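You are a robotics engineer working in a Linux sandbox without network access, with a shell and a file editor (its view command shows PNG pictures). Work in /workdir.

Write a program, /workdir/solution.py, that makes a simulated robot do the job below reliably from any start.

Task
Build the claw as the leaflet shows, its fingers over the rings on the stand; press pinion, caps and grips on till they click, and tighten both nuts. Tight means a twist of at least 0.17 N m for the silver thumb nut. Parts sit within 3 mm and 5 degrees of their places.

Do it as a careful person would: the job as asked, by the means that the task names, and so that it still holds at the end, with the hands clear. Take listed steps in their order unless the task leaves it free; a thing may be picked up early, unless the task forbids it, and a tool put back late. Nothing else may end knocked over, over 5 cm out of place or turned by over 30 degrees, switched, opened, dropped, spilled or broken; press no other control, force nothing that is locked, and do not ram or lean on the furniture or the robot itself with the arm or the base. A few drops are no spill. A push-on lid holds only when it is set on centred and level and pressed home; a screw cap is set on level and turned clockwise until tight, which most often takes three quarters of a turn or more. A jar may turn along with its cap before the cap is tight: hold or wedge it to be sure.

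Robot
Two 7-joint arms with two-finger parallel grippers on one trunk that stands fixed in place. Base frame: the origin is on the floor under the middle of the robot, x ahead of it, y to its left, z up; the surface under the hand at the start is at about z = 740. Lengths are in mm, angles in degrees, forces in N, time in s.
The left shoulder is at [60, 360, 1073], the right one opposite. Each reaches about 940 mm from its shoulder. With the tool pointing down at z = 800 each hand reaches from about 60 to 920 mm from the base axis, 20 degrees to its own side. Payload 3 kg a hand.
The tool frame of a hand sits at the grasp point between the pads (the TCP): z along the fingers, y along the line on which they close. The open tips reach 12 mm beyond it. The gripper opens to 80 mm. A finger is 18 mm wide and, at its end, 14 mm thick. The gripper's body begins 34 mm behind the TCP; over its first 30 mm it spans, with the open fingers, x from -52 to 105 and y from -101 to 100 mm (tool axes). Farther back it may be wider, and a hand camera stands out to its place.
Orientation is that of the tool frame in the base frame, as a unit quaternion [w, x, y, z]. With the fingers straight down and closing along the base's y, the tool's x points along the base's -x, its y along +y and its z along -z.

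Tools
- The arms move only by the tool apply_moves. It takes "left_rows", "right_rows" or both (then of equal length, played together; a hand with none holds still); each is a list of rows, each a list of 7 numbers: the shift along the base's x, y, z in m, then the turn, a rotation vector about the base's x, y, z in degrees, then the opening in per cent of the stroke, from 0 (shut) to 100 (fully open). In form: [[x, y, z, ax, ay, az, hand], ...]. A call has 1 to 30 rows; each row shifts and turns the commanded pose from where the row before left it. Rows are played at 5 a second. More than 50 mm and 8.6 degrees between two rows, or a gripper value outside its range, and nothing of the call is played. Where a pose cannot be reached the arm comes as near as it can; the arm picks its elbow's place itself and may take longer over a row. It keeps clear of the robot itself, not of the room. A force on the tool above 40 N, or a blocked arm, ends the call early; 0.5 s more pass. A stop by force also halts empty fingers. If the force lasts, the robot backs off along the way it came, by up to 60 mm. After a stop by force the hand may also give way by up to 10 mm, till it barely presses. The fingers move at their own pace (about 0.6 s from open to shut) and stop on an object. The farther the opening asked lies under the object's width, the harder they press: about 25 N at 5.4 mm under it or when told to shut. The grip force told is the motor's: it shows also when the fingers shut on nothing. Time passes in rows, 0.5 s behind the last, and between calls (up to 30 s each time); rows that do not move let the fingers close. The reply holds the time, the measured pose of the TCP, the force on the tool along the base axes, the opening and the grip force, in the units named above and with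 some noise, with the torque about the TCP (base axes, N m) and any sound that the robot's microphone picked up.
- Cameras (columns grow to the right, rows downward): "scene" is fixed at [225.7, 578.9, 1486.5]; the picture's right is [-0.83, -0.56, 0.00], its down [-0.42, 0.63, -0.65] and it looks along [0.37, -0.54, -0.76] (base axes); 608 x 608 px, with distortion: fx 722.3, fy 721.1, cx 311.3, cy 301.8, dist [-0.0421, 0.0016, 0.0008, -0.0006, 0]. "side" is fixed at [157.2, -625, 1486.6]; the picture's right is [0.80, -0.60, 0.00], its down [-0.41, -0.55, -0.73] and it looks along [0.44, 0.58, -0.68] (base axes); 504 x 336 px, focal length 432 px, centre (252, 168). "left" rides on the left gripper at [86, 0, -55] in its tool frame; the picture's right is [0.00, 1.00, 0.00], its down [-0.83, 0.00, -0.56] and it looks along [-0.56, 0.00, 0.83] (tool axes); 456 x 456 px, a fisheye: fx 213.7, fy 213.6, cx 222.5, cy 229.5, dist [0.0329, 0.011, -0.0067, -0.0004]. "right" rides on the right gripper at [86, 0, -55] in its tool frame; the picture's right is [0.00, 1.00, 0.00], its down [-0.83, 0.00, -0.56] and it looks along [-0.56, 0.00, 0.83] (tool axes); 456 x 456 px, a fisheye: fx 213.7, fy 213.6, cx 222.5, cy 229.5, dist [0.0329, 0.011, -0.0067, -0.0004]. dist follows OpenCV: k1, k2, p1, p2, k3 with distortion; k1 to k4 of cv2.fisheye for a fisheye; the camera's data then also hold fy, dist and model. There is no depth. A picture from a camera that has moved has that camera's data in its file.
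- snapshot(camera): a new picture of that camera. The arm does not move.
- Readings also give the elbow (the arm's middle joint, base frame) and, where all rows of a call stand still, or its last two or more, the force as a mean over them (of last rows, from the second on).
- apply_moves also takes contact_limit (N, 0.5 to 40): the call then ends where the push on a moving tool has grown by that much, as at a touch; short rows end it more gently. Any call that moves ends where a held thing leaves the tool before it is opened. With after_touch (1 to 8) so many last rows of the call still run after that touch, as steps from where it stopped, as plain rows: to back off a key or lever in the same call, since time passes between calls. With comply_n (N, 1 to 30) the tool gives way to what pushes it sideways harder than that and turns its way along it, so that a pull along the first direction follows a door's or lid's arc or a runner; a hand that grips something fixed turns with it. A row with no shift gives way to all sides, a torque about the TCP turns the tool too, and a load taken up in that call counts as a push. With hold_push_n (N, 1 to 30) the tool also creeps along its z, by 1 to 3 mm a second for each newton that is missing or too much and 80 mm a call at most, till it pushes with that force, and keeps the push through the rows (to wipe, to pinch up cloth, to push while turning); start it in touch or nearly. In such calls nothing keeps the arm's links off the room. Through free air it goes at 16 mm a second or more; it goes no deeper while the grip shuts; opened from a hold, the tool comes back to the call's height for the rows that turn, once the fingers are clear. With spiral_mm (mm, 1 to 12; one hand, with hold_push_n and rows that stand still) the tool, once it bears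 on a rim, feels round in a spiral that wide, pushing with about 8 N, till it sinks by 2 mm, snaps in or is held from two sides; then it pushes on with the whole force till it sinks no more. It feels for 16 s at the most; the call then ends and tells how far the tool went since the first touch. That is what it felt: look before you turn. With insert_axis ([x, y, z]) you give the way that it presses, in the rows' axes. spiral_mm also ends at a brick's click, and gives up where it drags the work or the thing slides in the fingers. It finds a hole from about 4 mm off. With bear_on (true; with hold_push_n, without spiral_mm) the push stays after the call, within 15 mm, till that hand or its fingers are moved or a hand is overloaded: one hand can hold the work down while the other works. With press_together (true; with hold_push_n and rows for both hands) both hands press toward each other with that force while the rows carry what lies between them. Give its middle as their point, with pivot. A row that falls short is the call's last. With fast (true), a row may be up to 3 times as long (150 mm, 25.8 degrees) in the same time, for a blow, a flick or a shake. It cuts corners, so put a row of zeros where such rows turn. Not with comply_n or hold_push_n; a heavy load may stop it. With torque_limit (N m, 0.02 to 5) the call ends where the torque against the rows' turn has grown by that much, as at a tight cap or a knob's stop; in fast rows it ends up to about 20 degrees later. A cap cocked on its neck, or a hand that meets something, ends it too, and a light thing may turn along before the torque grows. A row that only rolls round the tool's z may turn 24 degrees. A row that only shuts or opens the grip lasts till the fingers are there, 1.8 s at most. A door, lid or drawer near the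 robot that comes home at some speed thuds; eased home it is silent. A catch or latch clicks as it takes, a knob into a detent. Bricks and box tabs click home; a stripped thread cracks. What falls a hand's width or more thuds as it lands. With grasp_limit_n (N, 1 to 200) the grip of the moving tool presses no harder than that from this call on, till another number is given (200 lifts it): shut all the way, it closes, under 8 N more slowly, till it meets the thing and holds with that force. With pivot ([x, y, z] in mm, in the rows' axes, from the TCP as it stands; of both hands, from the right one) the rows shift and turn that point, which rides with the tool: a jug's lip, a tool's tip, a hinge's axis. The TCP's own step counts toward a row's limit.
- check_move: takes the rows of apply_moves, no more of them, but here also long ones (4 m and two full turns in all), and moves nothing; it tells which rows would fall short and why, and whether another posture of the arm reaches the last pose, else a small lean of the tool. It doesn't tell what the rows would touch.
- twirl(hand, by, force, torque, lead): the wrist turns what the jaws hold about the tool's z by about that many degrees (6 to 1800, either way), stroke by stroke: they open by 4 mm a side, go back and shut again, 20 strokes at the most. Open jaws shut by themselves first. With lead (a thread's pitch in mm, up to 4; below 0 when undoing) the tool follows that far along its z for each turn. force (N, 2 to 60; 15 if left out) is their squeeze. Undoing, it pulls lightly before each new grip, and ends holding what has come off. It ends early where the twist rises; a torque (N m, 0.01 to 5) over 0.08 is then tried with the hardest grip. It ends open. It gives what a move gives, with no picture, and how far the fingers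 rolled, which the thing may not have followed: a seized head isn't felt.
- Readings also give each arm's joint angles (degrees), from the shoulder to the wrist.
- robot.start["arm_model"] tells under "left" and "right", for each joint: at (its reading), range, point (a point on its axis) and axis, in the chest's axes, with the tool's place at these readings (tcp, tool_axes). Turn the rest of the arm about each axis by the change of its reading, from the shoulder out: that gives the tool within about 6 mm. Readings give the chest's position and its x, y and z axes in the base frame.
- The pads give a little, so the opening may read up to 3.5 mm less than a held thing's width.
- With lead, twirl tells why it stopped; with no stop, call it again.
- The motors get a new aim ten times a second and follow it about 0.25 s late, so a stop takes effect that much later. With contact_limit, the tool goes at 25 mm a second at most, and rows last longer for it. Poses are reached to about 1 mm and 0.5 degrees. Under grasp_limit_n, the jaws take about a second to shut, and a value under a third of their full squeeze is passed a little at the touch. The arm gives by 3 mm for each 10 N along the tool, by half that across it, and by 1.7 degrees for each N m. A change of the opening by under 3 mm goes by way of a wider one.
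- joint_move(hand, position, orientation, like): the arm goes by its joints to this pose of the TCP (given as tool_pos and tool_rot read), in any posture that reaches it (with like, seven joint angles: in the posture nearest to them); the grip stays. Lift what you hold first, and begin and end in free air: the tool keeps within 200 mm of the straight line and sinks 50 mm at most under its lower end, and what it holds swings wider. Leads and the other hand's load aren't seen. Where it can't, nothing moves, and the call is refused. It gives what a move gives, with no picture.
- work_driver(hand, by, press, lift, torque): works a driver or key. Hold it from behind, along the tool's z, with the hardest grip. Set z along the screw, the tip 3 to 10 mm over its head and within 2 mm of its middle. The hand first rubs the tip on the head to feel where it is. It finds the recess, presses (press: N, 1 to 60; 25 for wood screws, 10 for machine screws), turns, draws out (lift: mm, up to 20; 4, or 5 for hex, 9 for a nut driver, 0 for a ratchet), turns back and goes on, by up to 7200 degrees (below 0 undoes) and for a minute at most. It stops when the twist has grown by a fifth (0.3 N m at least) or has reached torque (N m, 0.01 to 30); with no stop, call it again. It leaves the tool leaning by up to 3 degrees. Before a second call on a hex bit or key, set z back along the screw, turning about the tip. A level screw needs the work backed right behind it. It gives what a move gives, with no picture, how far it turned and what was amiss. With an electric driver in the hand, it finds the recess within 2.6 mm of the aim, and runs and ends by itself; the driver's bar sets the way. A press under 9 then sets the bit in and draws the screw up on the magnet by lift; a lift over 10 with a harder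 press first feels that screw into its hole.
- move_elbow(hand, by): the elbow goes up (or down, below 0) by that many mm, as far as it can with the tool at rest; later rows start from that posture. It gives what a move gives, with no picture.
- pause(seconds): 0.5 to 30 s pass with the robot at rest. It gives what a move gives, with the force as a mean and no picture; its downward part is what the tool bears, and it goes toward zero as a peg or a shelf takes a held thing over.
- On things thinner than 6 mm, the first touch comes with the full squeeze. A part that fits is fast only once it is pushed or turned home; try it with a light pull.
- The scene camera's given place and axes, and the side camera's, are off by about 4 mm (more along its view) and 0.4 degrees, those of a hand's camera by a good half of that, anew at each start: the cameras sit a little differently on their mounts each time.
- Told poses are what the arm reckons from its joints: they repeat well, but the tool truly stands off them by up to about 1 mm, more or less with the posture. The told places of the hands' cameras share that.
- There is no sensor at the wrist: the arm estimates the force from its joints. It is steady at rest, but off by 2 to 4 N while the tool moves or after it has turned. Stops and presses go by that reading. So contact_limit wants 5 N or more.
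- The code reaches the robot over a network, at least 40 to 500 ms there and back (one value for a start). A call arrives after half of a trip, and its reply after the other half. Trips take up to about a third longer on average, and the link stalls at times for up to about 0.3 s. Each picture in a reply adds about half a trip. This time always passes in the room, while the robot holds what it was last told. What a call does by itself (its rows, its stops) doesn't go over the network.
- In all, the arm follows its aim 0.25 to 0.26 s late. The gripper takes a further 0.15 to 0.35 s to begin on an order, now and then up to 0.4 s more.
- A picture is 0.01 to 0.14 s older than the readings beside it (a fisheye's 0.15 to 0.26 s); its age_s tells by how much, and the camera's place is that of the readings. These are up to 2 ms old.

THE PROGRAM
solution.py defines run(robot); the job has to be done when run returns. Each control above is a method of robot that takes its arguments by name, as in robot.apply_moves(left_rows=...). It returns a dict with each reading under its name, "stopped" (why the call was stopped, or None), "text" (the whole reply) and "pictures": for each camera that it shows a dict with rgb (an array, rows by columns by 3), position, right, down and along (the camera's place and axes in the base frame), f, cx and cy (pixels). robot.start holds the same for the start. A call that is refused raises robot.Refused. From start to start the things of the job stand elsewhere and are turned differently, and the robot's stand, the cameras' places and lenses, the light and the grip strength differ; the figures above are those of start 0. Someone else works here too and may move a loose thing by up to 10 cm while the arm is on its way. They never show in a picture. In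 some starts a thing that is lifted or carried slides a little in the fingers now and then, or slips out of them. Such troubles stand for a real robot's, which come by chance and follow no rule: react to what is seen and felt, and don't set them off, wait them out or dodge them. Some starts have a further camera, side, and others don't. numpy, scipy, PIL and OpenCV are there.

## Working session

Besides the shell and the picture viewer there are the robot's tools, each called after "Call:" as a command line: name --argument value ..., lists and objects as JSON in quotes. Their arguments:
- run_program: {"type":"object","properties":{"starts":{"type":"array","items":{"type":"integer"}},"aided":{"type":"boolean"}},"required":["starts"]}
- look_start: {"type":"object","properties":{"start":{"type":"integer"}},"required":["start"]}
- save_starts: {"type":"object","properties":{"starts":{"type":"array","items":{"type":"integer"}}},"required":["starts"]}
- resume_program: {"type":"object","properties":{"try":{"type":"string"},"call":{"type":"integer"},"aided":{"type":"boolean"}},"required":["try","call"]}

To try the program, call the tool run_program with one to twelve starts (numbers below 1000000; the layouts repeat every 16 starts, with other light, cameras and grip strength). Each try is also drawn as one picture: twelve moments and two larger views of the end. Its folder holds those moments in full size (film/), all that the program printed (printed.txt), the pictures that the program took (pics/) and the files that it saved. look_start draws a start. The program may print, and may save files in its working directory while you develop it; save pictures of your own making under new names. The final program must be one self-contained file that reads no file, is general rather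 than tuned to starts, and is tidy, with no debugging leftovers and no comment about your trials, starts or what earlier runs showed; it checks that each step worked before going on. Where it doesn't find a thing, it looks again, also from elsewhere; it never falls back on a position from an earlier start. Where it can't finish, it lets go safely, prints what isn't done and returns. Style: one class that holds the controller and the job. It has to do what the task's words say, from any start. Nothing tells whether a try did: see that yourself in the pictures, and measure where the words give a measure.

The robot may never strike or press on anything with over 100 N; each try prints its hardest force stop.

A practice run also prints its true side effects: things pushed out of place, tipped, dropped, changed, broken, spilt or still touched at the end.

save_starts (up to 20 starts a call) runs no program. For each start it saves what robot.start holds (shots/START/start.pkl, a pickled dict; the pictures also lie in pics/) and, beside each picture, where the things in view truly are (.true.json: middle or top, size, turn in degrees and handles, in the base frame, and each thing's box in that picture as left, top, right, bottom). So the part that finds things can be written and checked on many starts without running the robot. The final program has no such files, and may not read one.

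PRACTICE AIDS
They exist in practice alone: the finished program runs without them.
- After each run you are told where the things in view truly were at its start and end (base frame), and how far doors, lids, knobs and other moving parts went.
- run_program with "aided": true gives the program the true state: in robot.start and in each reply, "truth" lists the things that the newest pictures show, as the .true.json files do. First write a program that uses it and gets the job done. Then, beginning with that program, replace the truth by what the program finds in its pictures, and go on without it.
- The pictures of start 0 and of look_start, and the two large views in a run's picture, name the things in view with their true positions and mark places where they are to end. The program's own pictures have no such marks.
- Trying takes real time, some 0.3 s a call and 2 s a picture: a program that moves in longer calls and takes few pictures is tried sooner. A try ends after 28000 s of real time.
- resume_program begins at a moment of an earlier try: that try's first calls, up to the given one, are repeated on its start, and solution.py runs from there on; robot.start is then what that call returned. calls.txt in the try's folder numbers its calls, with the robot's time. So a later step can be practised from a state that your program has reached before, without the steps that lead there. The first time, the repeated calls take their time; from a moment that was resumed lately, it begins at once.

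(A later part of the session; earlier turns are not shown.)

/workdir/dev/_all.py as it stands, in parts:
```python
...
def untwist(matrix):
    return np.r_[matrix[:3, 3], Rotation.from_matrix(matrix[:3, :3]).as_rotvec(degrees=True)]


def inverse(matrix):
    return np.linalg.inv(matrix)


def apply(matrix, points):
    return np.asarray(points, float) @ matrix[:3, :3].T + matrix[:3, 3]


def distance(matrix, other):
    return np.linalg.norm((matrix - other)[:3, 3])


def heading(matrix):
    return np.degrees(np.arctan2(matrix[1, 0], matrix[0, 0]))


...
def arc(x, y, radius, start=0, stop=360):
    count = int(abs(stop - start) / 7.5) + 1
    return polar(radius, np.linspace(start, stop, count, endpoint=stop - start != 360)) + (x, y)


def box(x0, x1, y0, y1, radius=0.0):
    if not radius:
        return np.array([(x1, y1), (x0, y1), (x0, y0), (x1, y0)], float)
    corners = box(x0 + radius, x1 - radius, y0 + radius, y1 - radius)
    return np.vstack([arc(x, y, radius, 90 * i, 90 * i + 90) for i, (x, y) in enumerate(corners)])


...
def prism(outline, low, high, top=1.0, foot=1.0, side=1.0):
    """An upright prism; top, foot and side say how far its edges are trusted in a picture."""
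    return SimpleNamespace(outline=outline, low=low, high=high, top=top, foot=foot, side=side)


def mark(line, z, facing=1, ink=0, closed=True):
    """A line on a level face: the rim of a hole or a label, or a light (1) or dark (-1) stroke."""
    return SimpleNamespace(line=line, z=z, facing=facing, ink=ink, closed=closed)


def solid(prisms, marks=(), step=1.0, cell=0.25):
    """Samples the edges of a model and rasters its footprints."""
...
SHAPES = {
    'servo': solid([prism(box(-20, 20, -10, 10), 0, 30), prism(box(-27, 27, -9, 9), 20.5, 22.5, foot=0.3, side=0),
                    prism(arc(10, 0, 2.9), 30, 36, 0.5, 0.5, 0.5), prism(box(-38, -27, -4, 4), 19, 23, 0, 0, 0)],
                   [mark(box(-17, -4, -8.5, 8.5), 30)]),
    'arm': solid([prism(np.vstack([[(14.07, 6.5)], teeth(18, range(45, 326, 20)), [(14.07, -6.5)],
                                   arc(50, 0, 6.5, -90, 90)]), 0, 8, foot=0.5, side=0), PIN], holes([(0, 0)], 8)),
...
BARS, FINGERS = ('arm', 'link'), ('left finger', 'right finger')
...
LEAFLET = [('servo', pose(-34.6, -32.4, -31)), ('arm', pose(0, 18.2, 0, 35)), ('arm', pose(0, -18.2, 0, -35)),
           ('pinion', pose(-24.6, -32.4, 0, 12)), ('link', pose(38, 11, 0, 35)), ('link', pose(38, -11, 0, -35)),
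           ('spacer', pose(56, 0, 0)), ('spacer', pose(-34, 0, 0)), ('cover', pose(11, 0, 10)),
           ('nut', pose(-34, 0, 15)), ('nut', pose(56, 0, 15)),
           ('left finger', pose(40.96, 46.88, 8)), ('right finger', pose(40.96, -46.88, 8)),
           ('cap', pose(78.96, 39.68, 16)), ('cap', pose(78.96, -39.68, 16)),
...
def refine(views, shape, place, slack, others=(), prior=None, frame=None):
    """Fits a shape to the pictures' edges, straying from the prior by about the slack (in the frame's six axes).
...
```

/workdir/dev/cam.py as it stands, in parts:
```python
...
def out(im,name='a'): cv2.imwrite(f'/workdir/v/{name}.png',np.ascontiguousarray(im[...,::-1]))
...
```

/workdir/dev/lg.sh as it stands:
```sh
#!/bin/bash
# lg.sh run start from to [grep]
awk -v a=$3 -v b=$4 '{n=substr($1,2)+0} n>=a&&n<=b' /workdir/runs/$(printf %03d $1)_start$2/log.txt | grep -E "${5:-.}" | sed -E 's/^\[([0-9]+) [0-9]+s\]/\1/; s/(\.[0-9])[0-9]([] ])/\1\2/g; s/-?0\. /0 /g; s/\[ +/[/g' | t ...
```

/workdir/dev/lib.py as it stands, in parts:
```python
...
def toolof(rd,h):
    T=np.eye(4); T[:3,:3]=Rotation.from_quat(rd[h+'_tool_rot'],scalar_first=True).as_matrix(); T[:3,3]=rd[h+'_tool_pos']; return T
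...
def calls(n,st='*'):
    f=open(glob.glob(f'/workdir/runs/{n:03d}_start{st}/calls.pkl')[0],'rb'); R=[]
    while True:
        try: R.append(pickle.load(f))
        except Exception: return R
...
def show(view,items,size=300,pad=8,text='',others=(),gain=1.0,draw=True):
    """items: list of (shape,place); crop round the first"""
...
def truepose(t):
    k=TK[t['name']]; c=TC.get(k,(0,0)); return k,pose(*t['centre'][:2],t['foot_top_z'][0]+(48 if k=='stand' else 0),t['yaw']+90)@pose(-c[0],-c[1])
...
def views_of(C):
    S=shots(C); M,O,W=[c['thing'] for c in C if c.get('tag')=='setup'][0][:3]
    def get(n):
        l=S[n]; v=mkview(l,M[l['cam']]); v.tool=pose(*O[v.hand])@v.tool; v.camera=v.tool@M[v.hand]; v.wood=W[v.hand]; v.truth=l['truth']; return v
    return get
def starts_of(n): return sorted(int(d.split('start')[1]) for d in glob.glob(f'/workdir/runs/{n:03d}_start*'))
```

```bash
cd /workdir; for s in 20 22; do dev/lg.sh 12 $s 34 90 "servo|over2|entry|down|held|shut|stand" | awk '/===== 1/{exit} {print}' | head -42; done; dev/lg.sh 12 30 150 182
```

```text
34 ===== 0 servo
34 pick servo right cost 5.7 at [589. -469. 740.] grasp [13. 0 33.] tool [0 0 35.] open 10 2.4
40 shut [-0.2 0.2 0.2 -0.1 0.0 0.1] w 19.0
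43 held [0.9 0.0 -0.8 0 0.5 0.2] 0.5 w 19.0
43 stand [0.6 0.2 0.0] z 0.0 0.6
45 over2 [0.1 -0.1 16.4 0.2 0.1 -0.1]
46 entry [0.9 0.3 15.1 0.1 -0.1 -0.1] above 4.18
48 held [0.8 -0.0 -0.7 0 0.5 0.3] 0.5 w 19.0
48 stand [-0.0 0.0 -0.0] z -0.1 0.59
50 over2 [-0.7 -0.3 16.2 -0.2 -0.2 -0.2 ]
51 entry [-1.3 -0.0 14.3 -0.2 -0.2 -0.2 ] above 3.39
53 held [0.9 0.0 -0.7 -0.0 0.5 0.1] 0.5 w 19.0
53 stand [-0.2 -0.2 0.0] z -0.1 0.58
55 over2 [1.3 -0.2 16.7 0.3 0.0 0.3]
56 entry [1.6 0.0 15.2 -0.1 -0.1 0.2] above 4.26
58 held [0.9 0 -0.7 -0.1 0.5 0.1] 0.5 w 19.0
58 stand [0 0.0 0.0] z 0.0 0.61
60 over2 [-0.1 0.2 17.0 0.1 0.3 0.1 ]
61 entry [1.0 1.1 15.0 0.0 0.1 0.1 ] above 4.03
63 held [0.9 0.0 -0.7 -0.0 0.5 0.0] 0.5 w 19.0
63 stand [-0.0 -0.1 -0.1] z -0.1 0.59
65 over2 [-0.0 -0.5 16.0 0.0 -0.2 -0.2]
66 entry [0.6 -0.1 15.0 0.0 -0.5 -0.2] above 4.22
68 held [0.8 0 -0.7 0.1 0.4 0.2] 0.5 w 19.0
68 stand [-0.3 -0.0 -0.0] z 0.2 0.57
70 over2 [-2.3 0.3 15.8 -0.1 0.2 0.1]
71 entry [-1.5 0.0 12.1 -0.0 0.0 0.0] above 1.15
72 down [-0.6 -0.1 0.9 -0.1 0.2 0.0] False
76 stand [-0.5 2.2 -0.3] z 0.0 0.61
76 built servo [0.0 -0.0 0 -0.1] 0.5
83 shut [0.1 0.1 -0.1 -0.1 0.1 -0.2] w 12.1
86 held [-0.4 0.0 -0.1 -0.0 0.3 -0.1] 0.6 w 12.1
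86 stand [-0.1 0.1 -0.0] z 0.1 0.78
88 over2 [-0.8 0.1 10.7 -0.0 -0.0 0.2]
89 entry [0.5 -0.0 5.9 -0.0 -0.0 0.2] above 0.41
90 down [0.6 -0.3 -0.1 -0.0 -0.0 0.2] False
34 ===== 0 servo
34 pick servo right cost 6.2 at [774. -136. 744.] grasp [13. 0 33.] tool [0 0 103.] open 10 2.4
40 shut [0.4 0.9 0.4 0.3 -0.2 0.3] w 19.4
43 held [0.6 -0.0 -0.5 -0.0 0.4 0.3] 0.4 w 19.4
43 stand [-0.3 0.1 0.3] z 0.2 0.6
45 over2 [0.4 -0.0 16.4 -0.2 -0.1 -0.3]
46 entry [-0.4 0.1 13.7 -0.0 -0.0 -0.1] above 2.79
48 held [0.6 -0.1 -0.5 -0.0 0.4 0.4] 0.4 w 19.4
48 stand [3.7 1.8 -0.1] z -1.4 0.39
50 over2 [-0.6 0.2 17.0 0.5 -0.0 -0.2]
51 entry [-0.1 0.3 16.6 0.5 0.0 -0.1] above 5.62
53 held [0.7 -0.1 -0.7 -0.1 0.7 0.1] 0.5 w 19.4
53 stand [-3.5 -1.8 0.0] z 0.0 0.59
55 over2 [0.5 -0.1 16.5 -0.1 0.2 0.0]
56 entry [1.8 0.5 15.2 -0.0 0.0 0.0] above 4.22
58 held [0.4 -0.0 -0.5 0.1 0.5 0.1] 0.5 w 19.4
58 stand [3.4 1.9 0.0] z -1.1 0.4
60 over2 [-0.0 0.9 16.5 0.2 -0.0 -0.4]
61 entry [0.5 1.5 16.3 0.4 -0.1 -0.4] above 5.39
63 held [0.6 -0.0 -0.6 0.0 0.7 0.0] 0.4 w 19.4
63 stand [-3.2 -2.0 -0.0] z 0.0 0.61
65 over2 [-0.2 -0.5 16.1 0.3 -0.1 0.2 ]
66 entry [-0.7 -0.2 11.3 0.3 -0.0 0.2 ] above 0.38
67 down [-0.5 0.0 1.0 0.1 0.1 0.0] False
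71 stand [0.3 1.4 -0.3 ] z 0.1 0.6
71 built servo [0.4 -0.4 0 0.1] 0.46
78 shut [-0.2 0.0 0.0 0.1 -0.1 -0.1] w 12.2
81 held [0.2 0.1 -0.2 0.2 0.1 -0.1] 0.6 w 12.2
81 stand [-0.0 -0.1 -0.1] z 0.2 0.66
83 over2 [0.1 -0.1 11.5 0.0 0.1 0.2 ]
84 entry [0.0 -0.2 5.4 0.0 0.1 0.2 ] above -0.14
85 down [0.2 0.1 0.0 -0.0 0.2 0.2 ] False
88 stand [-0.0 -0.4 0.0] z 0.4 0.68
151 loose [0.3 0 0 0 0 -0.1] 0.6 0.65
153 shut [-0.5 0.1 -0.4 0.3 0.3 0.0] w 12.2
156 held [0.1 0.0 0.1 0.0 0.2 0.0] 0.7 w 12.2
156 stand [0.1 0.0 -0.0] z 0.2 0.58
158 over2 [-0.2 -0.0 11.4 -0.0 -0.1 0.2]
159 entry [0.3 -0.1 5.5 -0.0 -0.2 0.2] above 0.25
160 down [0.3 -0.2 -0.4 0.0 0.0 0.2] False
161 STOPPED stopped in row 2 (left hand): the force on the tool passed its limit at 40 N (the readings are from after the stop); the commanded pose is
161 SETBACK stopped in row 2 (left hand): the force on the tool passed its limit at 40 N (the readings are from after the stop); the commanded pose is
163 stand [0.1 -0.0 -0.0] z 0.4 0.54
163 built link [-0.2 -0.2 0 0.1] 0.72
163 ===== 6 spacer
163 relocate inf
163 pick cap left cost 0.6 at [519. 85. 740.] grasp [0 0 14.5] tool [0 0 -24.] open 10 10
165 loose [0.9 -0.1 0 0 0 0 ] 0.7 0.7
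167 loose [0.6 -0.4 0 0 0 0 ] 0.6 0.67
169 shut [-0.6 -0.2 -0.1 0.3 0.0 0.3] w 12.0
172 put down [435. 15. 740.] lean 0.0 above 0.2
176 stand [-0.3 -1.1 0.2] z -0.0 0.53
179 drawn [-39.6 1.4 0.4] 3.9
182 stand [0.1 -0.2 0.3] z 0.3 0.55
182 pick spacer left cost 8.1 at [822. 66. 740.] grasp [0 0 19.1] tool [8. -18. -156.] open 10 10
```

```bash
cd /workdir; cat > dev/tl.py <<'EOF'
# timeline of true changes on the stand: python tl.py RUN START...
from lib import *
def line(run,st,thr=2.5):
    C=calls(run,st); last={}; 
    steps={int(l.split()[0][1:]):l.split('=====')[1].strip() for l in open(f'/workdir/runs/{run:03d}_start{st}/log.txt') if '=====' in l}
    S=None; outp=[]
    for c in C:
        if c['name']=='keep' or not c['reply'].get('truth'): continue
        T=[truepose(t) for t in c['reply']['truth']]
        s=[p for k,p in T if k=='stand']
        if not s: continue
        step=steps.get(max([k for k in steps if k<c['n']],default=-1),'')
        if S is not None and (distance(S,s[0])>3.5 or abs(heading(inverse(S)@s[0]))>1.5):
            outp.append(f"{c['n']}({step}) stand {untwist(inverse(S)@s[0])[[0,1,5]].round()}"); S=s[0]
        if S is None: S=s[0]
        for k,p in T:
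            l=inverse(s[0])@p
            for kind,seat in LEAFLET:
                if kind==k and k in BARS and distance(l,seat)<3.5:
                    key=k+('L' if seat[1,3]>0 else 'R'); a=round(heading(inverse(seat)@l))
                    if abs(a-last.get(key,0))>thr: outp.append(f"{c['n']}({step}) {key} {a}"); last[key]=a
    print(st,'; '.join(outp))
run=int(sys.argv[1])
for st in [int(a) for a in sys.argv[2:]] or starts_of(run): line(run,st)
EOF
cd dev; python tl.py 12; python - <<'EOF'
from lib import *
C=calls(12,30)
for c in C:
    if c['name']!='keep' and 159<=c['n']<=161:
        r=c['reply']; print(c['n'],{k:np.round(v,4).tolist()[-3:] if 'rows' in k else v for k,v in c['args'].items()},r['left_tool_pos'],r['left_wrist_force'],r['left_gripper_width'],r['stopped'])
EOF
cd ..; dev/lg.sh 12 30 118 150 "pick|put"
```

```text
17 270(9 nut) linkR 5; 284(9 nut) stand [ 2. -2. -2.]; 284(9 nut) armR 3; 284(9 nut) linkR 8; 299(9 nut) stand [-2. -0. -2.]; 299(9 nut) linkR 14; 324(9 nut) stand [ 2. -3.  0.]; 335(9 nut) linkR 18
159 {'left_rows': [[0.0, -0.0, -0.0015, 0.0, 0.0, -0.0, 0.0], [0.0, 0.0, 0.0, 0.0, 0.0, 0.0, 0.0], [0.0, 0.0, 0.0, 0.0, 0.0, 0.0, 0.0]], 'contact_limit': 14} [700.6, 54.9, 807.5] [3.1, -0.2, 1.0] 12.2 None
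160 {'left_rows': [[0.0, 0.0, -0.0022, -0.0, -0.0, 0.0, 0.0], [0.0, 0.0, 0.0, 0.0, 0.0, 0.0, 0.0], [0.0, 0.0, 0.0, 0.0, 0.0, 0.0, 0.0]], 'contact_limit': 14} [700.6, 54.9, 801.3] [-0.3, 0.3, 3.3] 12.2 None
161 {'left_rows': [[0.0, 0.0, 0.0, 0.0, 0.0, 0.0, 28.75], [0.0, 0.0, 0.0, 0.0, 0.0, 0.0, 28.75]], 'grasp_limit_n': 200} [700.3, 55.1, 800.9] [-0.6, 0.0, 0.8] 23.1 stopped in row 2 (left hand): the force on the tool passed its limit at 40 N (the readings are from after the stop); the commanded pose is now the measured one
118 pick link left cost 19.1 at [754. 191. 740.] grasp [50 0 22.] tool [0 0 -78.] open 10 10
128 put down [395. -16. 740.] lean 0.0 above -0.3
130 pick link left cost 8.3 at [395. -16. 740.] grasp [42. 0 13.3] tool [0 0 54.] open 10 10
147 pick link left cost 3.3 at [757. 498. 740.] grasp [42. 0 13.3] tool [0 0 -96.] open 10 10Traceback (most recent call last):
  File "/workdir/dev/tl.py", line 24, in <module>
    for st in [int(a) for a in sys.argv[2:]] or starts_of(run): line(run,st)
                                                                ~~~~^^^^^^^^
  File "/workdir/dev/tl.py", line 9, in line
    T=[truepose(t) for t in c['reply']['truth']]
       ~~~~~~~~^^^
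  File "/workdir/dev/lib.py", line 41, in truepose
    k=TK[t['name']]; c=TC.get(k,(0,0)); return k,pose(*t['centre'][:2],t['foot_top_z'][0]+(48 if k=='stand' else 0),t['yaw']+90)@pose(-c[0],-c[1])
      ~~^^^^^^^^^^^
KeyError: 'claw leaflet'
```

```bash
cd /workdir/dev; sed -i "s/for t in c\['reply'\]\['truth'\]\]/for t in c['reply']['truth'] if t['name'] in TK]/" tl.py; python tl.py 12; python - <<'EOF'
from lib import *
C=calls(12,30); V=views_of(C)
K=[c for c in C if c['name']=='keep']
ims=[]
for n in (156,163):
    v=V(n); st=[c['thing'] for c in K if c['tag']=='stand' and c['n']==n][0]
    ims.append(show(v,[(SHAPES['link'],st@LEAFLET[5][1])],size=450,pad=50,draw=False,gain=1.3))
out(np.hstack(ims),'a')
print([c['reply']['text'] for c in C if c['name']!='keep' and c['n']==161][0])
EOF
```

```text
17 270(9 nut) linkR 5; 284(9 nut) stand [ 2. -2. -2.]; 284(9 nut) armR 3; 284(9 nut) linkR 8; 299(9 nut) stand [-2. -0. -2.]; 299(9 nut) linkR 14; 324(9 nut) stand [ 2. -3.  0.]; 335(9 nut) linkR 18
19 306(9 nut) armR 3
20 108(2 arm) stand [ 0.  4. -1.]; 333(9 nut) armR 3; 333(9 nut) linkR 3
22 158(6 spacer) stand [-38.   2.   0.]; 246(9 nut) linkL -3; 254(9 nut) linkR 3; 311(9 nut) stand [ 4.  0. -2.]; 311(9 nut) armR 3; 345(9 nut) armL -3; 346(9 nut) linkR 7; 377(9 nut) linkR 11
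23 305(9 nut) stand [ 3. -2.  0.]; 305(9 nut) linkR 3; 337(9 nut) armR 3
24 202(9 nut) linkR -3; 305(9 nut) linkR 0; 316(9 nut) stand [ 3. -0. -2.]; 316(9 nut) linkR 3
25 102(3 pinion) armR -5; 154(6 spacer) stand [-38.   2.   0.]; 311(9 nut) armR -2; 315(9 nut) stand [ 3. -4. -1.]; 315(9 nut) linkR 4; 326(9 nut) armR 1; 329(9 nut) stand [ 1.  1. -2.]; 329(9 nut) linkR 7; 337(9 nut) linkR 10; 348(9 nut) stand [ 2.  1. -2.]; 348(9 nut) armL -3; 359(9 nut) linkR 14; 370(9 nut) stand [ 3. -3. -2.]; 381(9 nut) linkR 18
26 51() stand [-40.   0.   0.]; 199(7 spacer) armL -5; 233(9 nut) stand [3. 3. 1.]; 258(9 nut) stand [-3. -2. -0.]; 282(9 nut) linkL -3; 322(9 nut) linkR 3; 333(9 nut) armR 3; 336(9 nut) linkR 6; 364(9 nut) stand [ 1. -4. -0.]
27 152(6 spacer) stand [-37.   5.   0.]; 152(6 spacer) linkL -3; 152(6 spacer) linkR 3; 181(6 spacer) linkR 0; 197(7 spacer) armR 3; 197(7 spacer) armL -8; 238(9 nut) armL -5; 250(9 nut) stand [4. 0. 0.]
29 317(9 nut) linkR 3; 327(9 nut) armR 3; 345(9 nut) stand [ 0. -4.  0.]
30 179(6 spacer) stand [-39.   2.   0.]
31 187(7 spacer) armL -7; 298(9 nut) armL -3; 345(9 nut) linkR 3
time: 349.2
left_tool_pos: [700.3, 55.1, 800.9]
left_tool_rot: [0.001, 0.301, 0.954, 0.001]
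left_wrist_force: [-0.6, 0.0, 0.8]
left_mean force: [-0.62, 0.55, 4.39]
left_torque: [0.0, -0.07, 0.02]
left_gripper_width: 23.1
left_gripper_force: 0.0
left_joint angles: [21.4, 48.5, 4.9, 86.6, -5.2, 45.0, -6.7]
left_elbow: [327.9, 247.0, 1221.0]
right_tool_pos: [479.0, -409.9, 999.4]
right_tool_rot: [0.003, -0.002, 1.0, -0.003]
right_wrist_force: [0.7, 1.9, -0.1]
right_mean force: [0.66, 2.01, -0.12]
right_torque: [-0.19, 0.29, -0.46]
right_gripper_width: 24.2
right_gripper_force: 0.0
right_joint angles: [-11.9, -16.3, 5.2, 147.9, 1.6, 48.0, -8.2]
right_elbow: [52.0, -350.9, 1399.0]
left joints allow a turn about the tool's z of: [220.0, -150.0]
chest position: [0.3, -0.1, 1072.9]
chest axes: [[1.0, 0.0, 0.0], [0.0, 1.0, 0.0], [0.0, 0.0, 1.0]]
stops so far: 1, the hardest at 40 N
stopped in row 2 (left hand): the force on the tool passed its limit at 40 N (the readings are from after the stop); the commanded pose is now the measured one
```

View /workdir/v/a.png

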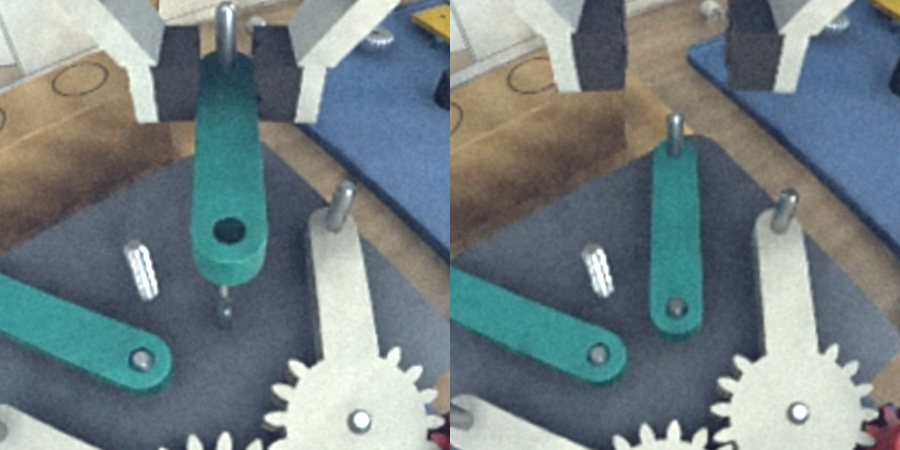

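```bash
cd /workdir/dev; for s in 26 27 31; do ./lg.sh 12 $s 150 215 "===== [678]|pick|built|down" | tail -9; done; cat > t4.py <<'EOF'
from lib import *
run=int(sys.argv[1])
for st in starts_of(run):
    C=calls(run,st); L=open(f'/workdir/runs/{run:03d}_start{st}/log.txt').read().splitlines()
    n0=[int(l.split()[0][1:]) for l in L if ' stroke ' in l][0]; n1=[int(l.split()[0][1:]) for l in L if ' yaw ' in l][0]
    S=[c['thing'] for c in C if c.get('tag')=='stand' and c['n']<n0][-1]; O=[c['thing'] for c in C if c.get('tag')=='setup'][0][1]
    o=[]
    for c in C:
        if c['name']=='apply_moves' and n0-2<=c['n']<=n1:
            h='left' if 'left_rows' in c['args'] else 'right'; r=np.array(c['args'][h+'_rows']).sum(0)
            p=apply(inverse(S),c['reply'][h+'_tool_pos']+O[h])-(-34,0,0)
            if abs(r[5])>100 or c['n']==n0-2: o.append(('<' if r[5]>-50 else '>')+f'{p[0]:.1f},{p[1]:.1f}')
    # total turn till first stop
    tot=0
    for c in C:
        if c['name']=='apply_moves' and c['n']>n0-12:
            h='left' if 'left_rows' in c['args'] else 'right'; r=np.array(c['args'][h+'_rows'])
            if c['reply']['stopped'] and 'torque' in c['reply']['stopped']:
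                tot+=1.5*int(c['reply']['stopped'].split()[3]); break
            if r[0,6]==0: tot-=min(r[:,5].sum(),0)
    print(st,round(tot),[l.split('[')[2].split()[2] for l in L if 'built nut' in l][0],' '.join(o) if st in(17,19,22,26) else '')
EOF
python t4.py 12
```

```text
182 down [-0.0 -0.2 -0.4 -0.1 0.1 0.2] False
185 built spacer [-0.0 -0.0 0 0 ] 0.55
185 ===== 7 spacer
185 pick spacer right cost 1.6 at [679. -333. 740.] grasp [0 0 16.7] tool [0 0 48.] open 10 10
198 down [-0.4 -0.2 -1.4 -0.1 -0.1 0.2] False
201 built spacer [-0.5 -0.1 0 0.0] 0.55
201 ===== 8 cover
201 pick cover right cost 2.5 at [822. -234. 752.] grasp [0 0 11.2] tool [0 0 0.] open 10 10
215 down [0.1 0.1 -0.7 0.2 0.1 -0.1] False
167 pick spacer right cost 2.2 at [450 -20 740.] grasp [0 0 16.7] tool [0 0 87.] open 10 10
180 down [0.1 -0.0 -0.9 0.1 0.0 -0.1] False
183 built spacer [0.3 0.5 0 -0.0] 0.4
183 ===== 7 spacer
183 pick spacer right cost 2.1 at [545. -22. 740.] grasp [0 0 16.7] tool [0 0 36.] open 10 10
196 down [0.0 -0.5 -1.0 0.0 0.1 -0.0] False
199 built spacer [0 -0.2 0 0 ] 0.53
199 ===== 8 cover
199 pick cover right cost 2.5 at [772. -284. 752.] grasp [0 0 11.2] tool [0 0 0.] open 10 10
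171 ===== 7 spacer
171 pick spacer right cost 1.6 at [614. -370 740.] grasp [0 0 16.7] tool [0 0 48.] open 10 10
186 down [0.0 -0.0 -1.1 0.1 0.0 -0.0] False
189 built spacer [-0.2 0.1 0 0.0] 0.54
189 ===== 8 cover
189 pick cover right cost 2.5 at [723. -233. 752.] grasp [0 0 11.2] tool [0 0 0.] open 10 10
203 down [-0.2 0.3 -0.6 0.1 0.1 -0.1] False
206 built cover [0.5 -0.0 0 0.0] 0.64
206 pick nut right cost 1.4 at [460 -140 740.] grasp [0 0 16.5] tool [0 0 72.] open 10 10
17 2178 3.77 <-0.6,0.4 >0.1,-0.4 <1.1,0.9 >-0.0,2.1 <-0.9,-0.2 >0.4,-1.8 <-1.6,2.4 >-1.0,2.0 <-0.6,0.2 >-0.7,-0.1 <0.9,-0.2 >0.1,0.8 <-0.9,0.2 >0.4,-1.3 <0.2,-0.0 >-0.3,0.3 <0.8,-0.0
19 2166 3.33 <-0.3,-1.0 >-0.4,-1.1 <0.1,0.5 >-0.6,1.2 <1.2,-0.4 >1.1,-0.5 <0.2,-0.9 >0.6,-2.1 <-0.8,1.8 >-0.9,1.1 <0.2,0.3 >-0.3,1.1 <0.1,-1.0 >0.0,-1.1 <-0.4,-0.6
20 2204 3.23 
22 2188 2.68 <-0.5,0.5 >-1.4,1.3 <-0.4,0.7 >-0.8,0.6 <0.3,-0.6 >0.5,-0.9 <0.8,0.1 >0.3,-0.5 <1.1,-0.9 >0.8,-0.9 <0.4,0.3 >0.2,-0.0 <0.9,0.2
23 2212 2.71 
24 2007 3.3 
25 2204 3.14 
26 2186 3.13 <-0.1,0.4 >0.0,0.3 <0.1,0.4 >0.0,0.3 <-0.5,-0.1 >-0.2,-0.0 <-0.2,-0.1 >-0.7,-0.0 <1.2,0.1 >-0.2,0.3 <0.7,-0.0 >0.6,0.3 <-0.2,0.4 >-0.7,-0.0 <-0.4,0.3
27 2190 2.8 
29 2202 3.24 
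30 2206 3.81 
31 2186 2.98 
```

```bash
cd /workdir/dev; cat > t5.py <<'EOF'
from lib import *
ims=[]
for st in starts_of(12):
    C=calls(12,st); V=views_of(C)
    H=[c for c in C if c.get('tag')=='held' and c['thing'][0]=='servo']
    c=H[0]; v=V(c['n']); _,pred,seen,share=c['thing']
    L=open(f'/workdir/runs/012_start{st}/log.txt').read().splitlines()
    down=[l for l in L if ' down  ' in l][0]
    tight=refine([v],SHAPES['servo'],pred,(0.6,.3,.3,.3,.3,1),frame=v.tool)
    rigid=refine([v],SHAPES['servo'],pred,(0.01,.3,.01,.3,.01,1),frame=v.tool)
    f=lambda p: untwist(inverse(pred)@p)[[0,2,4]]
    print(st,v.hand,'cam side',round(apply(inverse(pred),v.camera[:3,3])[0]),'seen',f(seen),round(share,2),'tight',f(tight[0]),round(tight[1],2),'rigid',round(rigid[1],2),down.split('down')[1][:22])
    if st in(20,22,29): ims+= [np.vstack([show(v,[(SHAPES['servo'],pred)],size=400,draw=False,gain=1.4),show(v,[(SHAPES['servo'],pred)],size=400,gain=1.4)])]
out(np.hstack(ims),'a')
EOF
python t5.py
```

```text
17 right cam side 98 seen [ 0.22  0.03 -0.47] 0.47 tight [ 0.22  0.03 -0.47] 0.47 rigid 0.46   [-0.24  0.26  0.39  
19 right cam side 99 seen [ 0.33  0.22 -0.45] 0.55 tight [ 0.33  0.22 -0.45] 0.55 rigid 0.53   [-0.03 -0.33  0.4  -
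20 right cam side -75 seen [-1.27  0.93  0.56] 0.53 tight [-1.27  0.93  0.56] 0.53 rigid 0.44   [-0.65 -0.16  0.9  -
22 right cam side -72 seen [-0.86  0.6   0.41] 0.49 tight [-0.86  0.6   0.41] 0.49 rigid 0.44   [-0.5   0.02  1.02  
23 right cam side -72 seen [-0.93  0.59  0.29] 0.5 tight [-0.93  0.59  0.29] 0.5 rigid 0.44   [-0.57  0.45  1.14  
24 left cam side -72 seen [-0.32  0.46  0.2 ] 0.57 tight [-0.32  0.46  0.2 ] 0.57 rigid 0.5   [-0.52 -0.29  1.09  
25 right cam side 97 seen [-0.31  0.02 -0.36] 0.48 tight [-0.31  0.02 -0.36] 0.48 rigid 0.45   [ 0.47 -0.18  0.77 -
26 right cam side -74 seen [-0.92  0.25  0.09] 0.63 tight [-0.92  0.25  0.09] 0.63 rigid 0.48   [-0.5  -0.14  0.96 -
27 right cam side -75 seen [-0.46  0.41 -0.18] 0.56 tight [-0.46  0.41 -0.18] 0.56 rigid 0.52   [-0.86  0.32  1.04  
29 left cam side -72 seen [-0.49  0.31  0.15] 0.59 tight [-0.49  0.31  0.15] 0.59 rigid 0.57   [-0.55  0.14  1.47 -
30 right cam side -72 seen [-0.11  0.57  0.31] 0.58 tight [-0.11  0.57  0.31] 0.58 rigid 0.39   [-0.47  0.13  1.31  
31 right cam side 98 seen [ 0.01  0.41 -0.38] 0.5 tight [ 0.01  0.41 -0.38] 0.5 rigid 0.43   [-0.57  0.36  0.88  
```

View /workdir/v/a.png

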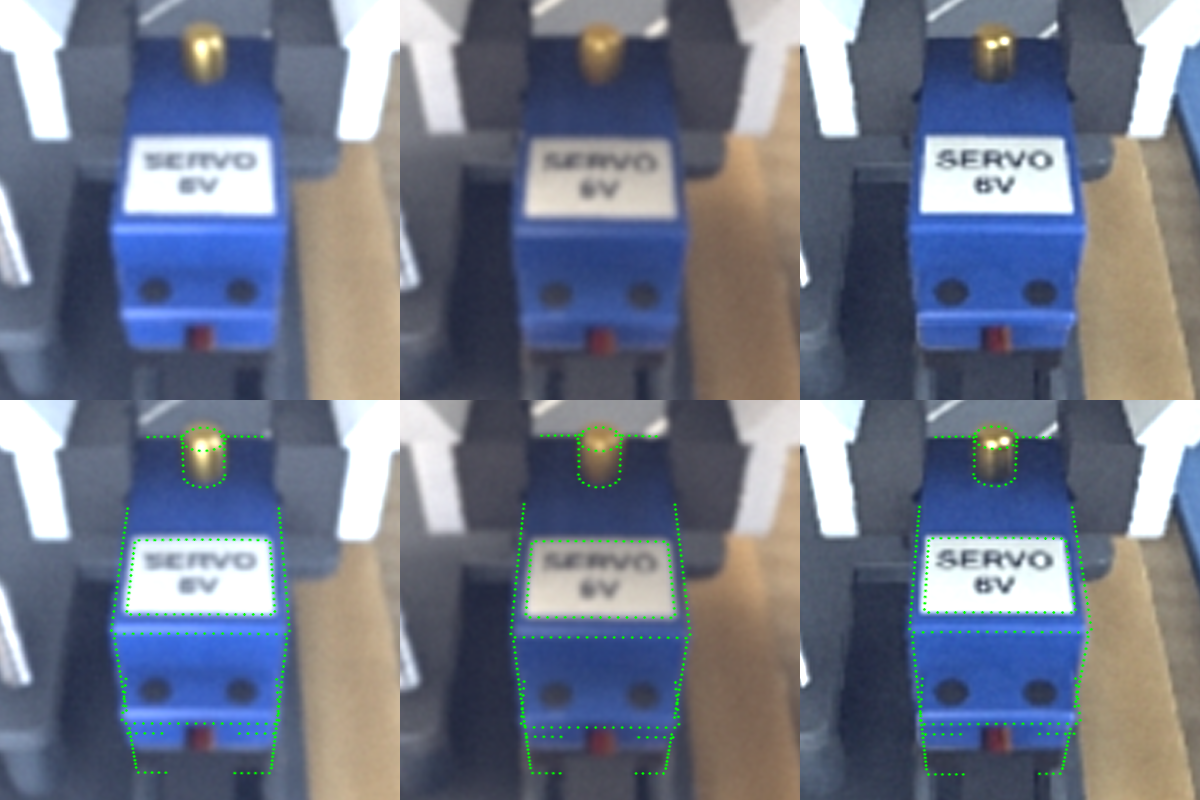

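```bash
cd /workdir/dev; cat > t6.py <<'EOF'
from lib import *
D=[]
for run in (10,12):
  for st in starts_of(run):
    C=calls(run,st); V=views_of(C)
    H=[c for c in C if c.get('tag')=='held' and c['thing'][0]=='servo']
    if H: D.append((V(H[0]['n']),H[0]['thing'][1]))
def mk(g,lz,top,w=10):
    return solid([prism(box(-20, 20, -w, w), 0, top), prism(box(-27, 27, -9, 9), 20.5, 22.5, foot=0.3, side=0),
                    prism(arc(10, 0, 2.9), top, 36, 0.5, 0.5, 0.5), prism(box(-38, -27, -4, 4), 19, 23, 0, 0, 0)],
                   [mark(box(-17-g, -4+g, -8.5-g, 8.5+g), lz)])
for g,lz,top in ((0,30,30),(.15,30,30),(0,30.3,30),(.1,30.3,30),(.1,30.3,30.3),(0,30.5,30),(.15,30.5,30)):
    s=mk(g,lz,top); Rr=[]
    for v,pred in D:
        p,sh=refine([v],s,pred,(0.6,.3,.3,.3,.3,1),frame=v.tool)
        Rr.append(np.r_[apply(inverse(pred),v.camera[:3,3])[0]>0,untwist(inverse(pred)@p)[[0,2,4]],sh])
    Rr=np.array(Rr); print(g,lz,top,[(Rr[Rr[:,0]==k,1:].mean(0),Rr[Rr[:,0]==k,1].std().round(2)) for k in (0,1)])
EOF
python t6.py; ./lg.sh 12 24 230 290 "twist|yaw|STOPPED|built" | cut -c1-60
```

```text
0 30 30 [(array([-0.7 ,  0.51,  0.3 ,  0.56]), np.float64(0.34)), (array([ 0.14,  0.2 , -0.43,  0.51]), np.float64(0.27))]
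0.15 30 30 [(array([-0.4 ,  0.28,  0.32,  0.57]), np.float64(0.35)), (array([ 0.12,  0.17, -0.46,  0.51]), np.float64(0.28))]
0 30.3 30 [(array([-0.7 ,  0.39,  0.19,  0.57]), np.float64(0.35)), (array([ 0.24,  0.11, -0.48,  0.51]), np.float64(0.3))]
0.1 30.3 30 [(array([-0.5 ,  0.23,  0.17,  0.58]), np.float64(0.36)), (array([ 0.2 ,  0.1 , -0.49,  0.51]), np.float64(0.3))]
0.1 30.3 30.3 [(array([-0.58,  0.16,  0.29,  0.56]), np.float64(0.34)), (array([ 0.37,  0.03, -0.51,  0.5 ]), np.float64(0.31))]
0 30.5 30 [(array([-0.68,  0.32,  0.04,  0.57]), np.float64(0.36)), (array([ 0.29,  0.09, -0.46,  0.5 ]), np.float64(0.34))]
0.15 30.5 30 [(array([-0.38,  0.06,  0.03,  0.56]), np.float64(0.37)), (array([ 0.23,  0.09, -0.45,  0.5 ]), np.float64(0.35))]
240 yaw 200.8 40.6
241 twist [False] 161.0 [-34.1 -0.5 31.3]
243 yaw 161.0 40.1
244 twist [False, False] 121.0 [-34.1 -0.4 31.3]
246 yaw 121.0 40.5
247 STOPPED stopped in row 5 (right hand): the torque grew b
250 built nut [-0.1 0.0 -0.7 0 ] 0.59
253 yaw 200.6 40.0
254 twist [False] 160.5 [-34.7 -0.0 32.8]
256 yaw 160.5 39.9
257 STOPPED stopped in row 2 (right hand): the torque grew b
260 built nut [-0.1 -0.1 -0.5 0 ] 0.54
263 yaw 200.3 39.9
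264 twist [False] 160.4 [-34.6 0.3 32.3]
266 yaw 160.4 39.9
267 twist [False, False] 120.4 [-34.4 0.5 32.2]
269 yaw 120.4 39.6
270 STOPPED stopped in row 11 (right hand): the torque grew 
273 built nut [0.0 0.0 -0.8 0 ] 0.55
276 yaw 200.1 39.7
277 twist [False] 160.4 [-34.2 0.3 32.0]
279 yaw 160.4 40.0
280 STOPPED stopped in row 12 (right hand): the torque grew 
283 built nut [-0.1 -0.0 -0.8 0 ] 0.53
286 yaw 200.5 39.8
287 STOPPED stopped in row 2 (right hand): the torque grew b
290 built nut [-0.0 0.0 -0.0 0 ] 0.58
```

```bash
cd /workdir/dev; cat > t7.py <<'EOF'
from lib import *
run=int(sys.argv[1])
for st in starts_of(run):
    C=[c for c in calls(run,st) if c['name']=='apply_moves']; o=[]
    for p,c,nx in zip(C,C[1:],C[2:]):
        if 'torque_limit' in c['args']:
            h='left' if 'left_rows' in c['args'] else 'right'; s=c['reply']['stopped']
            turn=heading(toolof(p['reply'],h)@inverse(toolof(c['reply'],h)))
            o.append(f"{'S' if s else '-'}{turn:.0f}({p['reply'][h+'_torque'][2]*100:.0f},{c['reply'][h+'_torque'][2]*100:.0f},{nx['reply'][h+'_torque'][2]*100:.0f})")
    print(st,' '.join(o[:int(sys.argv[2])]))
EOF
python t7.py 12 12
```

```text
17 S16(-9,17,16) S18(10,2,-2) S1(-17,-5,7) -40(11,-23,-20) S4(-15,-2,-2) S7(-2,7,11) S11(2,-16,-1) S13(6,-9,-12) S10(5,5,6) S13(-5,-9,-14) S14(5,-8,6)
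19 -40(-21,12,12) -40(15,-4,-1) -40(0,-10,-12) -40(-12,1,4) -40(4,-27,-24) -40(-19,2,0) S4(0,23,24) S7(-1,-9,-2) -40(16,-2,-6) S1(-4,5,1) S7(-6,-5,8) -40(3,14,7)
20 -39(0,4,5) -40(1,4,5) -40(5,-16,-9) -40(-17,10,2) -40(1,8,13) -40(14,8,4) -40(21,-11,-20) S1(-19,0,-3) S27(25,-5,0) S0(7,23,1) S4(6,19,12) S1(-9,-7,13)
22 -40(3,-13,-17) -40(-12,-2,-2) -40(1,5,3) -40(2,-1,-1) -40(2,3,8) -40(6,-8,-4) S26(1,11,13) S2(7,18,18) S5(-18,4,4) S8(-18,-4,0) S11(12,3,3) -40(5,-33,-22)
23 -40(-12,10,5) -40(-1,3,3) -40(4,-7,-8) -40(-5,-1,3) -40(5,-13,-8) -40(-10,6,4) -40(22,-18,-15) -40(-13,-6,-1) -40(-9,4,5) -40(8,1,-8) -40(-2,-5,-6) -40(-5,2,-1)
24 -40(2,4,10) -40(8,-3,0) S6(-1,26,20) -40(-36,0,-4) S2(-14,27,12) -40(5,-1,3) -40(-6,5,4) S14(-1,4,2) -40(16,1,-15) S16(-5,-11,-6) S0(2,10,0) S2(21,-9,12)
25 -40(-13,-4,-2) -40(-7,-1,1) -40(1,-7,-4) -40(-7,1,24) -40(27,-23,-17) -40(-20,-7,-19) -40(13,4,-12) S3(-4,4,2) S10(-1,1,3) S3(-12,8,-1) S1(-9,-20,17) S1(9,-5,2)
26 -40(17,14,14) -40(14,6,8) -40(10,0,12) -40(0,14,16) -40(16,-2,-2) -40(-6,10,6) S24(1,5,4) S6(-20,-7,-3) -40(-4,6,-6) S17(-4,5,29) S9(9,5,5) S11(-5,12,13)
27 -40(-12,9,8) -40(7,-13,-13) -40(-11,-4,5) -40(7,0,-4) -40(-3,-29,-28) -40(-27,-3,-3) -40(6,-1,-6) -40(-3,5,5) -40(5,-16,-12) -40(-8,4,1) -40(-1,-6,-7) -40(-6,-6,-8)
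29 -40(0,5,4) -40(7,4,2) -40(-1,-11,-12) -40(-6,5,-3) -40(0,-13,-6) -40(-4,0,0) S40(2,-12,-18) S11(-18,-18,-14) S8(9,-13,14) S14(6,-8,-3) S4(-5,11,8) S12(0,-24,-7)
30 -40(-10,4,2) S4(7,-4,5) S2(-9,-12,6) S2(6,-5,5) S3(22,1,6) S2(-13,13,2) S0(-11,3,5) S1(7,8,6) S1(6,-12,-6) S0(5,-2,-3) S0(17,-4,0)
31 -40(-5,-13,-13) -40(-14,20,22) -40(16,-10,-7) -40(-9,16,2) -40(2,-8,-2) -40(7,-16,-11) S23(-2,0,2) S5(-15,17,16) S1(-12,4,7) S11(-5,-2,2) S11(-14,-1,-6) S10(14,0,1)
```

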